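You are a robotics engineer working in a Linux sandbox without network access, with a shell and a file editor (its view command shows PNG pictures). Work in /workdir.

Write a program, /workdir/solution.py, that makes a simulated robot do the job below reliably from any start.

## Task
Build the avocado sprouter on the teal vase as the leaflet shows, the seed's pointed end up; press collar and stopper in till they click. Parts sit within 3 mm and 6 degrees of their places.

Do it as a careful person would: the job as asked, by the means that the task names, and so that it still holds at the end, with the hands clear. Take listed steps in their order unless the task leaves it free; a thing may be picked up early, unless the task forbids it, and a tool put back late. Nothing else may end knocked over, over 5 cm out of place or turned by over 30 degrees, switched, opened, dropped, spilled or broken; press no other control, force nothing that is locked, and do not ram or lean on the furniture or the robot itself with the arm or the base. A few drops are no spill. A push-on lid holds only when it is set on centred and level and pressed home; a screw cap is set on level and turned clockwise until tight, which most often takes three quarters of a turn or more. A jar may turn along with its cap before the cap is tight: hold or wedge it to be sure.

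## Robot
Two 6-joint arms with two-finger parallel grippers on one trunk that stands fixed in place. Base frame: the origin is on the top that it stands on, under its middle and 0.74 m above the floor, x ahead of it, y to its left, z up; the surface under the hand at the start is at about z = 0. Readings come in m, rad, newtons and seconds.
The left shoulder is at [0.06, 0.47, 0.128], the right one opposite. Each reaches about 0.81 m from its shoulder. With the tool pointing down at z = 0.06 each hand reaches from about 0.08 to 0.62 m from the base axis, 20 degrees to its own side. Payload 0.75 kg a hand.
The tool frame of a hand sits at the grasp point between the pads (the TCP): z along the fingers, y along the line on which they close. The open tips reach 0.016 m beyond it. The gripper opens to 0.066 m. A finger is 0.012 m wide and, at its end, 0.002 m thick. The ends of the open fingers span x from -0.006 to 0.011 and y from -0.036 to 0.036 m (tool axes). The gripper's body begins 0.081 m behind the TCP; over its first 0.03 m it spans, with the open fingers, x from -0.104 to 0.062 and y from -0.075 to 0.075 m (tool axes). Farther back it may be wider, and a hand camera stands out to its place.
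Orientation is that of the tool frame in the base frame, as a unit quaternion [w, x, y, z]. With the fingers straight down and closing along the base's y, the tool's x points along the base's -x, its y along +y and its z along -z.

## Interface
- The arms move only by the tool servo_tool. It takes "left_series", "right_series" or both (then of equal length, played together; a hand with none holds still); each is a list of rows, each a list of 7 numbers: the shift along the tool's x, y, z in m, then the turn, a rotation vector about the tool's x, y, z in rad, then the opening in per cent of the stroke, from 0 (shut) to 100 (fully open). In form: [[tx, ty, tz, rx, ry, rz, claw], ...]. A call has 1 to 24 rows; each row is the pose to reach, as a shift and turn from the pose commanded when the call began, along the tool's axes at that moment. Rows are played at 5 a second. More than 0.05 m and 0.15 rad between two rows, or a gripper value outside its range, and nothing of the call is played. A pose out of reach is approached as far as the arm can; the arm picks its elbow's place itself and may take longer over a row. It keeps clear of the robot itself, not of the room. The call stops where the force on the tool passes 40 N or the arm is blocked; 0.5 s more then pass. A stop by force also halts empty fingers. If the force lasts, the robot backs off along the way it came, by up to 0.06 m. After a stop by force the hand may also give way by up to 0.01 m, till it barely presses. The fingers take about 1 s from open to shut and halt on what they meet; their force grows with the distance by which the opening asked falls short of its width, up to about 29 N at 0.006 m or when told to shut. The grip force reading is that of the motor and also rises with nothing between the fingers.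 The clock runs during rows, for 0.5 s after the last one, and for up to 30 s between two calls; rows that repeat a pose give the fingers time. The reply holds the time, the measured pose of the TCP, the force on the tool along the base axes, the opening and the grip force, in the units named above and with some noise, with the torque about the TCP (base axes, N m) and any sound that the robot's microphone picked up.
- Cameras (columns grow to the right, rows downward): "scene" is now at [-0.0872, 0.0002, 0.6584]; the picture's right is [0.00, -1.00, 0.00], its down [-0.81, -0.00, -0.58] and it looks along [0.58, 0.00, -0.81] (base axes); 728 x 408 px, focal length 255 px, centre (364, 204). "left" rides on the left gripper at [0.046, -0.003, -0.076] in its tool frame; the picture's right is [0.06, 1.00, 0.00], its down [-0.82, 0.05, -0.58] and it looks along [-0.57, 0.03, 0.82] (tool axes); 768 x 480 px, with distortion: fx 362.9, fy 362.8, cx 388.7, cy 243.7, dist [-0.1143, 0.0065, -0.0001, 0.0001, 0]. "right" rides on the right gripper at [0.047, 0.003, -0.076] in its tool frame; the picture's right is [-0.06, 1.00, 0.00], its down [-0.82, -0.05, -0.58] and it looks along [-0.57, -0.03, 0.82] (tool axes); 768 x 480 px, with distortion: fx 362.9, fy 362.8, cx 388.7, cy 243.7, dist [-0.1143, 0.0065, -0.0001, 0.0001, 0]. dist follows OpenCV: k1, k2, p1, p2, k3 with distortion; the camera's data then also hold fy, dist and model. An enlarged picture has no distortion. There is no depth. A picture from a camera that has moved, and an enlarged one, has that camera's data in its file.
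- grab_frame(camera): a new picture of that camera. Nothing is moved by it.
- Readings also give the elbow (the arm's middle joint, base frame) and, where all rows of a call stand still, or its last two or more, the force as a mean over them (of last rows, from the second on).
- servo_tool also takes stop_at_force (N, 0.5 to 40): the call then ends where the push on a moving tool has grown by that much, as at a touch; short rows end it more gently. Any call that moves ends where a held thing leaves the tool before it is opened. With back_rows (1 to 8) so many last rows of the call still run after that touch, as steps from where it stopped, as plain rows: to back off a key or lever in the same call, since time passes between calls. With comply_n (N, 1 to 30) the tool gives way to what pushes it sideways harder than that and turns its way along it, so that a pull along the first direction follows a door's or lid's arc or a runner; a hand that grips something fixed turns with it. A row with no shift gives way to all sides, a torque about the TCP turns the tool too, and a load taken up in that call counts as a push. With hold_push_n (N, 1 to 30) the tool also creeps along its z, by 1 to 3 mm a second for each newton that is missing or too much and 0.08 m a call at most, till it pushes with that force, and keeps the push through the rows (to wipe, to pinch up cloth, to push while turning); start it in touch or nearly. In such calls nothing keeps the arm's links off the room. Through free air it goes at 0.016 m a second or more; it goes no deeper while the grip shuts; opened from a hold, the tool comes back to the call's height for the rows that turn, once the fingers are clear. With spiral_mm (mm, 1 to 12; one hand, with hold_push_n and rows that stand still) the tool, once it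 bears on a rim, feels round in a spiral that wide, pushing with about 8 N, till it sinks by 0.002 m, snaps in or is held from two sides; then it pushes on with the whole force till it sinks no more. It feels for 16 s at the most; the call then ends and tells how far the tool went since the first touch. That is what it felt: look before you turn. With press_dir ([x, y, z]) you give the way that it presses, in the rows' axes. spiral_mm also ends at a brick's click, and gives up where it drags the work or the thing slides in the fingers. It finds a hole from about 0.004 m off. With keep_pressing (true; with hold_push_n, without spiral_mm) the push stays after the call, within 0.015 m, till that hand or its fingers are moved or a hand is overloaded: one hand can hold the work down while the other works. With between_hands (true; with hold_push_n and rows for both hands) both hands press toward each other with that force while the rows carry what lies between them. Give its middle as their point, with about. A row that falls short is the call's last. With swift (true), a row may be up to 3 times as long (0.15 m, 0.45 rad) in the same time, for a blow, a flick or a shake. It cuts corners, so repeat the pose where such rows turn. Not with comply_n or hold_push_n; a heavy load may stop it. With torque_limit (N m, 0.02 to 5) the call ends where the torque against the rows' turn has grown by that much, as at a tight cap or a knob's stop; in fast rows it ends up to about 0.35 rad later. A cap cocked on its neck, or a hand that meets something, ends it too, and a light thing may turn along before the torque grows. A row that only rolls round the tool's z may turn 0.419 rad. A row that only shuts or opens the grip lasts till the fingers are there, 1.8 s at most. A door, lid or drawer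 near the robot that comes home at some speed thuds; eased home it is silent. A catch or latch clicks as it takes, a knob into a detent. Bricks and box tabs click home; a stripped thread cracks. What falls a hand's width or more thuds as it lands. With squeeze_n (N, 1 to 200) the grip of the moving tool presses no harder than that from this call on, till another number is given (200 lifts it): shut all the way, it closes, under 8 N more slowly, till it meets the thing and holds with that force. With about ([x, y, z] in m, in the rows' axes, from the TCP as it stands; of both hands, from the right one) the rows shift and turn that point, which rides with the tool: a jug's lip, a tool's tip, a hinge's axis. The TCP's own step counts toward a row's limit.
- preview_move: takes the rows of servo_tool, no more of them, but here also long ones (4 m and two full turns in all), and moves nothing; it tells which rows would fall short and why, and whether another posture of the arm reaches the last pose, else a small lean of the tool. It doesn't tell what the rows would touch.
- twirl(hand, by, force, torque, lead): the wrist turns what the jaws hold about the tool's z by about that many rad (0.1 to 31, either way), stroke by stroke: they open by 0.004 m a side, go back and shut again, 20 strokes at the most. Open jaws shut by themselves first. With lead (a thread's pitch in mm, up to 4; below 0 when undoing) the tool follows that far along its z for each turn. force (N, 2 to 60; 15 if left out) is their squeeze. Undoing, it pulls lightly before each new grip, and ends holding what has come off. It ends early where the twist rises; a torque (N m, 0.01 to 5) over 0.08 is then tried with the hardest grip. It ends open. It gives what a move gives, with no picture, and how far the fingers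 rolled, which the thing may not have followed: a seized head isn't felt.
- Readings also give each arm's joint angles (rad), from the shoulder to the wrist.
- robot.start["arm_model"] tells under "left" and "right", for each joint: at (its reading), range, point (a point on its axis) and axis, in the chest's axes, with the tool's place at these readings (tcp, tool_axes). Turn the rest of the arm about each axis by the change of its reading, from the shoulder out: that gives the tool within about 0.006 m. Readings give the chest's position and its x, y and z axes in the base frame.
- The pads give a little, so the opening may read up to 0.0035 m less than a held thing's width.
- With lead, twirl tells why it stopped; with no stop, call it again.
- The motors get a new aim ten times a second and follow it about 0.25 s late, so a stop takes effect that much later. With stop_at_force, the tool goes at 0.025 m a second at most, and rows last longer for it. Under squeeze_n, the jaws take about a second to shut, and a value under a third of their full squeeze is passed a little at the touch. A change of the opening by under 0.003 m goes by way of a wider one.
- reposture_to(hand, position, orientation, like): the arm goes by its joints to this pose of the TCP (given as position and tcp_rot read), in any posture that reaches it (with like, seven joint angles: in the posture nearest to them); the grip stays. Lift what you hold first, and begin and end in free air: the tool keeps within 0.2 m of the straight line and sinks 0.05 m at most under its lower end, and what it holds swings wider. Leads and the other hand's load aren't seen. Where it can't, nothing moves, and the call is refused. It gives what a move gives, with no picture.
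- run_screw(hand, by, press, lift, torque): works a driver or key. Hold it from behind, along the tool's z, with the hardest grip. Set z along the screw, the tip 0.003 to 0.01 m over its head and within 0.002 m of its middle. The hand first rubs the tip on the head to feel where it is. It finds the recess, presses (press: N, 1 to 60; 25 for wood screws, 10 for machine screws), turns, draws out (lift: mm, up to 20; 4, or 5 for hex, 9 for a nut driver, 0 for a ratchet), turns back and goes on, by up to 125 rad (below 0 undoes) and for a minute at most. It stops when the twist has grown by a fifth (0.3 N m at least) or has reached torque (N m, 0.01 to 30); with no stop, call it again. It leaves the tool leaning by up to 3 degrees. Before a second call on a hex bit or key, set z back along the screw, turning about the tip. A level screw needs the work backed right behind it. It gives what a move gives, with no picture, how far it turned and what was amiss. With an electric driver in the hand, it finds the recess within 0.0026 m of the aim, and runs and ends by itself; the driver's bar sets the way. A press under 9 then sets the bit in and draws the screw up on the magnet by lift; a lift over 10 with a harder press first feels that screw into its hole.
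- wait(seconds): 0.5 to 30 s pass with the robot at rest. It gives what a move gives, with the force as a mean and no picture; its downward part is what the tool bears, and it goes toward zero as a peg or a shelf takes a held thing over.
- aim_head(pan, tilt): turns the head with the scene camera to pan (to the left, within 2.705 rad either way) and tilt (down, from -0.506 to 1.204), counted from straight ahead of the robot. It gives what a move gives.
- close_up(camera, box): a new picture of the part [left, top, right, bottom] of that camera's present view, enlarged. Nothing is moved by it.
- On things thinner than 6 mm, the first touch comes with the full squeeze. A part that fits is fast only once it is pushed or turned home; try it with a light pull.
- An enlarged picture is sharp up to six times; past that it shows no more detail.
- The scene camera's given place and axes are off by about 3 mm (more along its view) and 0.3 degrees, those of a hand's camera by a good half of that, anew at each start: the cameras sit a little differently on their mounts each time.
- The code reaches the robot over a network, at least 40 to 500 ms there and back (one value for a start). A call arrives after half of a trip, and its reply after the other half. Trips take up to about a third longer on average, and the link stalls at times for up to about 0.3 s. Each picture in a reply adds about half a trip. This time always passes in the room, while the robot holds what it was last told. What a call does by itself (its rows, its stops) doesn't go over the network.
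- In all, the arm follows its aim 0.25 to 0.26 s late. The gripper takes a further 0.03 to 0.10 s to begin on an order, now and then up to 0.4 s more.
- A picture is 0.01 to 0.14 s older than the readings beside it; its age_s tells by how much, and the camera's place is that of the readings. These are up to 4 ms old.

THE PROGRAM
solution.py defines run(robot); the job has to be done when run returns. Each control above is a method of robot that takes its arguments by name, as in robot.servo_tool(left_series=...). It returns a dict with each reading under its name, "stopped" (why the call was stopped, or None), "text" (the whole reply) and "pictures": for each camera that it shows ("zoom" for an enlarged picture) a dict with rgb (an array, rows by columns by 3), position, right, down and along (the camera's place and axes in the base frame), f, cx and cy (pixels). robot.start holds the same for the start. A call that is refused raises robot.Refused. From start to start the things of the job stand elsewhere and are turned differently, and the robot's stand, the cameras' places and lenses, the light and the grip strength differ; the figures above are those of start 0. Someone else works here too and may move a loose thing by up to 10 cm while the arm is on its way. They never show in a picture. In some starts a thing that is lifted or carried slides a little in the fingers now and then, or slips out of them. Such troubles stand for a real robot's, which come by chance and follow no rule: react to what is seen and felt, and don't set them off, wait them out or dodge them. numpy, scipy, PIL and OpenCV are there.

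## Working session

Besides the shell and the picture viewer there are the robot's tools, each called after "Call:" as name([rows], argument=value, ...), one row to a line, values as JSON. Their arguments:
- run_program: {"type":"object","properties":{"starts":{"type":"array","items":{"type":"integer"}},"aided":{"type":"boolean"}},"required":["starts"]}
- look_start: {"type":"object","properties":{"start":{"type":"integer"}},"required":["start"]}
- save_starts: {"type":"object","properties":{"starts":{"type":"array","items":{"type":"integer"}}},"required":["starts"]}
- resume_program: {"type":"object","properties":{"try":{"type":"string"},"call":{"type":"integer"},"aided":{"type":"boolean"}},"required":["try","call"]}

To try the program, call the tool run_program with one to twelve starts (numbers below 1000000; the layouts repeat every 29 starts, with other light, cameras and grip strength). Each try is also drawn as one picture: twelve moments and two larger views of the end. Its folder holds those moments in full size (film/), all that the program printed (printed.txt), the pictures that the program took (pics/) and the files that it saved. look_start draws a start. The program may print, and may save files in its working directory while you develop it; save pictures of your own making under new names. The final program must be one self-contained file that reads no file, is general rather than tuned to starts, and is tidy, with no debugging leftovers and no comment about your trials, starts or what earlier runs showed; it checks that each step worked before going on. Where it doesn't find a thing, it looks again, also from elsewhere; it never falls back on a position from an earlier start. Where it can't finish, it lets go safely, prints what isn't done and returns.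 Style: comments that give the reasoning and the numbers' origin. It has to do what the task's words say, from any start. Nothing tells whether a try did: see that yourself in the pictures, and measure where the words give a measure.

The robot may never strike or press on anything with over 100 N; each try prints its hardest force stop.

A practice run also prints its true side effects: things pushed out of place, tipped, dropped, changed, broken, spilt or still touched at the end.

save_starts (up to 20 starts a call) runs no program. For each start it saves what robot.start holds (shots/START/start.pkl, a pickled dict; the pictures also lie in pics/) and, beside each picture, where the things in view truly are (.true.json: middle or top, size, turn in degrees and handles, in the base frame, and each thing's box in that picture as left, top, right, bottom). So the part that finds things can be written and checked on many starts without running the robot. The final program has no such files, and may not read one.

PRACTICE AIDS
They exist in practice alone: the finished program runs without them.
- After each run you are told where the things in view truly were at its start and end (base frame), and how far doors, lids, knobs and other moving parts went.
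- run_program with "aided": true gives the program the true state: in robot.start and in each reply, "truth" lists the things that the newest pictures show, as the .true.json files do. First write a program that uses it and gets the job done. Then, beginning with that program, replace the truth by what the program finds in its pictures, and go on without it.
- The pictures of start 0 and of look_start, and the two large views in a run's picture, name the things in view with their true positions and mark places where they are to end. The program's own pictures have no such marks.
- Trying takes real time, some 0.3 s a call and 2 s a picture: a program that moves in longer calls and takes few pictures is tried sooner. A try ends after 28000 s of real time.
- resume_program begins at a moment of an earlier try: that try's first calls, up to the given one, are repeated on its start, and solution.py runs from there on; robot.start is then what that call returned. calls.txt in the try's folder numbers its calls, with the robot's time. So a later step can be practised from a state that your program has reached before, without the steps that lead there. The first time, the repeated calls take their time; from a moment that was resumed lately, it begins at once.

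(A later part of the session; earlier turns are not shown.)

```bash
cd /workdir && cat src/50_calib.py; cat dev/x5.py dev/x6.py dev/x8.py; cat dev/lib.py; ls runs | tail -8; df -h . | tail -1
```

```text
# ------------------------------------------------------------------ calibration on the wood grain

MAP_LOW, MAP_COUNT = np.array([-0.1, -0.64]), (760, 1180)  # the table, in cells of 1 mm
SCENE_DOUBT = np.repeat([3 * MM, 0.3 * DEG], 3)  # the scene camera's, from the data sheet

Record = namedtuple("Record", "arm read rays places firm whiten")


def tints(view):
    """Red over green and green over blue as logarithms, which shade leaves alone, and where
    the picture is bright enough to tell them."""
    colour = blur(view.rgb.astype(np.float32), 1.0) + 2
    return np.log(colour[..., :2] / colour[..., 1:]), (colour.max(2) > 42) & (view.open > 0)


def wood_tint(view, places):
    """The tint that this camera gives the table; colours are judged against it."""
    tint, bright = tints(view)
    values = sample(np.dstack([tint, bright]).astype(np.float32), view.project(places[None]))[0]
    values = values[values[:, 2] > 0.99, :2]
    return np.median(values, 0) if len(values) > 50 else None


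def on_map(image, places):
    return sample(image, (places[..., 1::-1] - np.float32(MAP_LOW[::-1])) / MM)


def grain(view, wood, cells, pose=None):
    """The wood's grain as seen at the cells of a millimetre grid, and where it is seen."""
    pixels = view.project(cells, pose)
    seen = (sample(wood, pixels) > 0.99).astype(np.float32)

    def mean(image, width):
        return blur(image * seen, width) / np.maximum(blur(seen, width), 1e-3)

    # The grain's lines lie some 8 mm apart; shadows are broader and noise is finer.
    shade = sample(view.log.mean(2), pixels)
    lines = mean(shade, 1.2) - mean(shade, 5)
    return lines * seen / np.sqrt(mean(lines ** 2, 15) + 0.005 ** 2), seen


def bare_wood(view):
    tint, bright = tints(view)
    wood = bright & (np.abs(tint - view.wood) < [0.14, 0.3]).all(2)
    return cv2.erode(wood.astype(np.float32), np.ones((7, 7), np.uint8))


class Calibration:
    """The hands truly stand degrees off their readings. Matching the table's grain in hand
    pictures against the scene camera's map of it gives all cameras' and joints' errors."""

    def __init__(self, arms):
        self.arms = arms
        self.scene_errors = np.zeros(6)
        self.records = []
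        self.wood = {}  # by camera
        self.eye = self.lines = self.seen = self.bare = None

    def chart(self, plan, bare):
        """Make the map, from a picture that has not been corrected yet."""
        keep("chart", plan, bare)  # DEBUG
        self.eye = plan.p
        self.lines, self.seen = grain(plan, bare_wood(plan) * bare, plan.cells)
        self.bare = plan.cells[::8, ::8][self.seen[::8, ::8] > 0]

    def correct(self, view):
        """Give a picture of the scene camera its calibrated pose."""
        view.p, view.R = view.p + self.scene_errors[:3], turn(self.scene_errors[3:]) @ view.R
        view.wood = self.wood.get("scene")
        return view

    def _true_places(self, places, errors):
        """Where places on the map truly lie."""
        errors = errors[..., None, :]
        return on_plane(self.eye + errors[..., :3], apply(turn(errors[..., 3:]), places - self.eye))

    def drift(self, place):
        """How far the table's true place lies from this place on the map."""
        place = place[None] * [1, 1, 0]
        return (self._true_places(place, self.scene_errors) - place)[0]

    @staticmethod
    def _patch(pose):
        """A grid on the table below a hand camera."""
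        p, R = pose
        half = min(0.24, 1.4 * p[2])
        return level_grid(p[:2] + R[:2, 2] * p[2] - half, [int(2 * half / MM)] * 2, MM)

    def _search(self, view, wood, pivot, doubt):
        """The likeliest pose of a camera that is off about its TCP by doubt times 4 degrees and
        8 mm. One line of grain is much like the next, so thousands of random poses each climb
        to a better match of their own, and the worse ones drop out round by round."""
        cells = self._patch((view.p, view.R))
        lines = grain(view, wood, cells)[0] * on_map(self.seen, cells)
        chance = np.random.default_rng(len(self.records))
        picks = chance.permutation(np.flatnonzero(np.abs(lines) > 0.8))[:400]
        if len(picks) < 400:
            return view.p, view.R
        rays, signs = cells.reshape(-1, 3)[picks] - view.p, np.sign(lines.ravel()[picks])
        focus = view.p + rays.mean(0)  # turns about this point keep the middle of a match

        def poses(changes):
            R = turn(changes[:, 3:])
            return focus + changes[:, :3] + R @ (view.p - focus), R

        def likeness(changes, count):
            scores = []
            for batch in np.array_split(changes.reshape(-1, 6), 1 + changes.size // 12000):
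                p, R = map(np.float32, poses(batch))
                places = on_plane(p[:, None], np.float32(rays[:count]) @ np.swapaxes(R, 1, 2))
                scores.append(on_map(self.lines, places) @ signs[:count])
            return np.concatenate(scores).reshape(changes.shape[:-1])

        changes = chance.normal(size=(100000, 6)) * np.repeat([8 * MM, 4 * DEG], 3)
        changes *= doubt * np.linspace(0, 1.5, len(changes))[:, None] ** 0.25
        changes[:, :3] += np.cross(changes[:, 3:], focus - pivot) - self.drift(focus)
        changes = changes[np.argsort(-likeness(changes, 120))[:3000]]
        strides = np.outer(np.linspace(0, 1, 8), np.repeat([1.8 * MM, 0.6 * DEG], 3))
        while len(changes) > 1:
            brood = changes[:, None] + chance.normal(size=(len(changes), 8, 6)) * strides
            scores = likeness(brood, 400)
            better = np.argsort(-scores.max(1))[:int(0.6 * len(changes))]
            changes = brood[better, scores[better].argmax(1)]
        p, R = poses(changes)
        return p[0], R[0] @ view.R

    def _align(self, view, wood, pose):
        """Slide the picture onto the map. Gives how alike they then are and, for each tile of
        the table, a ray of the camera, its place on the map and how firmly the grain fixes it."""
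        p, R = pose
        for soften in (2.5, 1.2, 0.6):
            cells = self._patch((p, R))
            lines, seen = grain(view, wood, cells, (p, R))
            mine, theirs = (np.dstack([image, *np.gradient(image, MM)])
                            for image in (blur(lines, soften), blur(self.lines, soften)))
            theirs = np.dstack([theirs, self.seen])
            use = cv2.erode(seen, np.ones((5, 5), np.uint8))[::3, ::3] > 0
            if use.sum() < 600:
                return 0.0, None
            mine, rays = mine[::3, ::3][use], (cells[::3, ::3][use] - p) @ R
            for _ in range(8):
                way = rays @ R.T
                places = on_plane(p, way)
                there = on_map(theirs, places[None])[0]
                miss = mine[:, 0] - there[:, 0]
                weight = (there[:, 3] > 0.99) / (1 + (miss / 0.7) ** 2)
                rows = []
                for slope in (mine[:, 1:3], there[:, 1:3]):
                    slope = np.c_[slope, -(slope * way[:, :2]).sum(1) / way[:, 2]]
                    rows.append(np.c_[slope, np.cross(places - p, slope)])
                # Slopes that the two pictures do not share are noise. Left in, they would
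                # brake the slide along the grain, where the true slopes are slight.
                shared, odd = (rows[0] + rows[1]) / 2, (rows[0] - rows[1]) / 2
                firm, noise = (shared.T * weight) @ shared, (odd.T * weight) @ odd
                most = np.abs(np.linalg.eigvals(np.linalg.solve(firm + np.eye(6), noise))).max()
                step = np.linalg.solve(firm - noise * 0.85 / max(most, 0.85) + np.eye(6),
                                       shared.T @ (weight * miss))
                p, R = p + step[:3], turn(step[3:]) @ R
                if p[2] < 0.02 or length(p - pose[0]) > 0.06:
                    return 0.0, None
        if np.count_nonzero(weight) < 600:
            return 0.0, None
        tiles = np.unique(np.floor(places[:, :2] / (len(cells) * MM / 8)), axis=0,
                          return_inverse=True)[1].ravel()
        ties = []
        for tile in np.flatnonzero(np.bincount(tiles, weight > 0) > 40):
            at = (tiles == tile) & (weight > 0)
            if np.corrcoef(mine[at, 0], there[at, 0])[0, 1] < 0.7:
                continue
            firm = (mine[at, 1:3].T * weight[at]) @ there[at, 1:3]
            values, ways = np.linalg.eigh((firm + firm.T) / 2)
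            values = np.maximum(values, 0.01 * abs(values[1]))
            pull = (mine[at, 1:3] + there[at, 1:3]).T @ (weight * miss)[at] / 2
            place = places[at].mean(0)
            doubt = np.sqrt(4 / values + (0.15 * MM) ** 2)
            ties.append(((place - p) @ R, place + np.r_[ways @ (pull @ ways / values), 0],
                         (ways / doubt).T))
        if len(ties) < 6:
            return 0.0, None
        alike = np.corrcoef(mine[weight > 0, 0], there[weight > 0, 0])[0, 1]
        return alike, [np.array(column) for column in zip(*ties)]

    def learnt(self, arm):
        return sum(record.arm is arm for record in self.records)

    def learn(self, arm, view):
        """Add a hand picture to the calibration, if its grain is recognised."""
        keep("learn", arm.side, view, arm.mount, arm.remount)  # DEBUG
        if self.wood.get(arm.side) is None:
            self.wood[arm.side] = wood_tint(view, self.bare)
        view.wood = self.wood[arm.side]
        if view.wood is None:
            return
        wood = bare_wood(view)
        # Three pictures tie an arm down to a few millimetres.
        doubt = 1.0 if self.learnt(arm) < 3 else 0.3
        alike, ties = self._align(view, wood, self._search(view, wood, arm.pose[0], doubt))
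        log("learn", arm.side, round(alike, 2), len(ties[0]) if ties else 0, end=" ")  # DEBUG
        if alike < 0.7:  # a true match gives about 0.9
            log()  # DEBUG
            return
        rays, places, firm = ties
        # The joint model leaves about 0.3 mm and 0.05 degrees of each pose unexplained.
        nudges = np.diag([0.3 * MM] * 3 + [0.05 * DEG] * 3)[:, None]
        way = rays @ view.R.T
        loose = apply(firm, (on_plane(view.p + nudges[..., :3], apply(turn(nudges[..., 3:]), way))
                             - on_plane(view.p, way))[..., :2]).reshape(6, -1)
        values, ways = np.linalg.eigh(np.eye(loose.shape[1]) + loose.T @ loose)
        self.records.append(Record(arm, view.read, rays, places, firm,
                                   ways / np.sqrt(values) @ ways.T))
        # A match that is a whole line off leaves ten times the gaps that a true one does.
        while self.records and max(gaps := self._solve()) > 1.5:
            log("DROP", np.round(gaps, 1), end=" ")  # DEBUG
            del self.records[np.argmax(gaps)]
        p0, R0 = arm.camera(view.read)  # DEBUG
        log("moved", np.round((p0 - view.p) / MM, 1), np.round(turn_vector(R0 @ view.R.T) / DEG, 2), "rms", np.round(gaps[-1], 2), np.round(max(gaps), 2))  # DEBUG

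    def _misses(self, errors):
        """Per record and row of errors, the weighted gaps between its rays and their places."""
        own = dict(zip(self.arms, np.split(errors[:, 6:], 2, 1)))
        for arm, read, rays, places, firm, whiten in self.records:
            p, R = arm.camera(read, own[arm])
            gap = on_plane(p[:, None], rays @ np.swapaxes(R, 1, 2)) \
                - self._true_places(places, errors[:, :6])
            yield apply(firm, gap[..., :2]).reshape(len(errors), -1) @ whiten

    def _solve(self):
        """Fit all errors to all records; gives the mean gap that is left in each."""
        doubt = np.r_[SCENE_DOUBT, ARM_DOUBT, ARM_DOUBT]
        state = np.concatenate([self.scene_errors] + [arm.errors for arm in self.arms]) / doubt
        probes = np.r_[np.zeros((1, len(state))), np.eye(len(state)) * 1e-3]
        for _ in range(8):
            parts = list(self._misses((state + probes) * doubt))
            misses = np.concatenate(parts, 1)
            slopes = (misses[1:] - misses[0]) / 1e-3
            weighted = slopes / np.sqrt(1 + misses[0] ** 2)
            step = np.linalg.solve(weighted @ slopes.T + np.eye(len(state)),
                                   -weighted @ misses[0] - state)
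            state += step
            if np.abs(step).max() < 0.005:
                break
        self.scene_errors, *own = np.split(state * doubt, [6, 6 + len(ARM_DOUBT)])
        for arm, errors in zip(self.arms, own):
            arm.adopt(errors)
        return [np.sqrt(np.mean(part[0] ** 2)) for part in parts]
def run(robot):
    robot=Spy(robot); job=restore(robot); sc,room=job.scout,job.room
    arm,seat,R,depth=job.args
    job.link.latched=False
    job.lower(arm,seat,R,depth); note('lowered')
    job.let_go(arm,R); note('released')
    arm.grip(0.)
    corners=(FINGER[:2])@R.T; low=corners[np.argmin(corners[:,2])]
    p=seat.at(seat.shape.height)-low
    for off in ([0,0,0],[.004,0,0]):
        q=p+off
        arm.glide(q+8*MM*UP,R); arm.settle(q+6*MM*UP,R,MM)
        goal=arm.tip((q,R))
        for i in range(16):
            miss=goal-arm.tip(); arm.nudge(np.r_[.7*miss[:2],-2*MM],R); note('dn',np.round((arm.tip()-goal)/MM,1),arm.force)
            if arm.force[2]>9: break
        for i in range(8):
            miss=goal-arm.tip(); arm.nudge(np.r_[.7*miss[:2],4*MM],R); note('up',np.round((arm.tip()-goal)/MM,1),arm.force)
            if miss[2]<-.001: break
    arm.glide(p+30*MM*UP,R)
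def run(robot):
    robot=Spy(robot); job=restore(robot); sc,room=job.scout,job.room
    arm,seat,R,depth=job.args; rng=np.random.default_rng(0); goal=seat.at(depth+7*MM); s0=seat.p.copy()
    Z=about_z(arm.joints[0])
    for i in range(30):
        d=goal+rng.normal(size=3)*1.5*MM-arm.tip(); b=arm.tip(); q0=arm.read
        arm.nudge(d,R)
        s=job.sight_seat(seat.shape,[job.look_past_load(arm,seat)],2*MM)
        note(np.round((arm.tip()-b)@Z/MM,1),np.round((arm.read-q0)[:5]*1e3),'seat',np.round((s.p-s0)@Z/MM,2),'load',np.round(arm.load.p/MM,2))
def run(robot):
    robot=Spy(robot); job=restore(robot); sc,room=job.scout,job.room
    arm,seat,R,depth=job.args; shape=seat.shape; out=[]
    def st(): return f"{np.round((arm.tip()-seat.p)/MM,1)} {arm.force[2]}"
    def to(h,within,n=8,off=0):
        for i in range(n):
            miss=seat.at(h)+off-arm.tip()
            if length(miss[:2])<within+.08*MM*i and abs(miss[2])<1.2*MM: break
            arm.nudge(np.r_[(.7 if length(miss[:2])>1.5*MM else .5)*miss[:2],np.clip(miss[2]*.8,-3*MM,5*MM)],R)
    M=[a for a in job.arms if a is not arm][0]; c=room.bodies[COLLAR]
    yaw=np.arctan2(*(c.p-M.shoulder)[1::-1])+35*DEG; RM=hand_axes(yaw,41*DEG)
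    cam=RM@M.mount[1][:,2]; p=c.at(.01)-cam*.19-RM@M.mount[0]
    q=M.inverse(p,RM); print(q,room.clearance(M,q)); M.follow([np.r_[q[0]*.5,q[1:]],q])
    def shot(tag):
        pix=M.lens.project(c.at(.014),M.camera(M.read)); v=pack(M.look([pix[0]-72,max(0,pix[1]-45),pix[0]+72,pix[1]+45]))
        out.append((tag,CALLS[0],arm.force,job.link.latched,[v,v])); note(len(out)-1,tag,st())
        pickle.dump(out,open('o.pkl','wb'))
    shot('start')
    for i in range(6):
        to(depth+2*MM,.6*MM,off=np.array([.3,1,0])*MM)
        for k in range(4):
            if arm.force[2]<6: arm.nudge(-2.5*MM*UP,R)
        shot('pressed'); to(depth+4*MM,1.5*MM); shot('lifted')
        if not job.link.latched: break
    to(depth+2*MM,.5*MM,off=np.array([0,-.7,0])*MM); to(depth-3*MM,1*MM,3,off=np.array([0,-.7,0])*MM); shot('in')
    job.let_go(arm,R); shot('released'); arm.grip(17.5*MM)
    corners=(FINGER[:2])@R.T; low=corners[np.argmin(corners[:,2])]
    q=seat.at(seat.shape.height)-low
    arm.glide(arm.pose[0]+15*MM*UP,R); arm.glide(q+10*MM*UP,R); arm.settle(q+6*MM*UP,R,MM)
    goal=arm.tip((q,R))
    for i in range(16):
        miss=goal-arm.tip(); arm.nudge(np.r_[.5*miss[:2],-2*MM],R); note('dn',np.round((arm.tip()-goal)/MM,1),arm.force[2])
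        if arm.force[2]>10: break
    shot('press')
    arm.glide(q+30*MM*UP,R); shot('end')
import pickle,glob,sys,time,json,os
for f in sorted(glob.glob('/workdir/src/*.py')): exec(compile(open(f).read(),f,'exec'))
sys.path.insert(0,'/workdir'); from mont import mont
np.set_printoptions(precision=2,suppress=True,linewidth=200)
def loadpic(f):
    d=json.load(open(f[:-4]+'.json')); d['rgb']=cv2.imread(f)[...,::-1].copy(); return d
def mkview(d):
    v=View.__new__(View); v.__dict__.update(d); v.open=v.open.astype(np.float32); v.log=np.log(v.rgb.astype(np.float32)+12); return v
def draw(v,bodies,crop=None,size=420,gam=0.8):
    im=(255*(v.rgb[...,::-1]/255.)**gam).astype(np.uint8)
    if crop is None: c=v.size/2; k=1; W,H=v.size
    else: c=v.project(crop[0]); k=size/2/(crop[1]*v.scale(crop[0])); W=H=size
    M=np.array([[k,0,W/2-k*c[0]],[0,k,H/2-k*c[1]]]); im=cv2.warpAffine(im,M,(int(W),int(H)),flags=cv2.INTER_CUBIC)
    op=cv2.warpAffine(v.open,M,(int(W),int(H)))>.5; im[cv2.Canny(op.astype(np.uint8)*255,50,100)>0]=(255,0,255)
    for b in bodies:
        P,_=b.edges(v,[o for o in bodies if o is not b])
        for u in v.project(P)@M[:,:2].T+M[:,2]: cv2.circle(im,tuple(np.int32(u*16)),12,(0,255,0),-1,cv2.LINE_AA,4)
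    return im
NAMES={'sprouting vase':VASE,'cork collar':COLLAR,'seed cradle':CRADLE,'avocado seed':SEED,'glass dome':DOME,'vent stopper':STOPPER}
def layout(d):
    s=int(d.rstrip('/').split('start')[-1]) if isinstance(d,str) else d
    return {t['name']:t for f in glob.glob(f'/workdir/shots/{s%29}/pics/*.true.json') for t in json.load(open(f))['things']}
029_start64
030_start64
031_start58
032_start58
033_start58
034_start58
035_start58
036_start64
/dev/vda        252G  2.8G   79G   4% /
```

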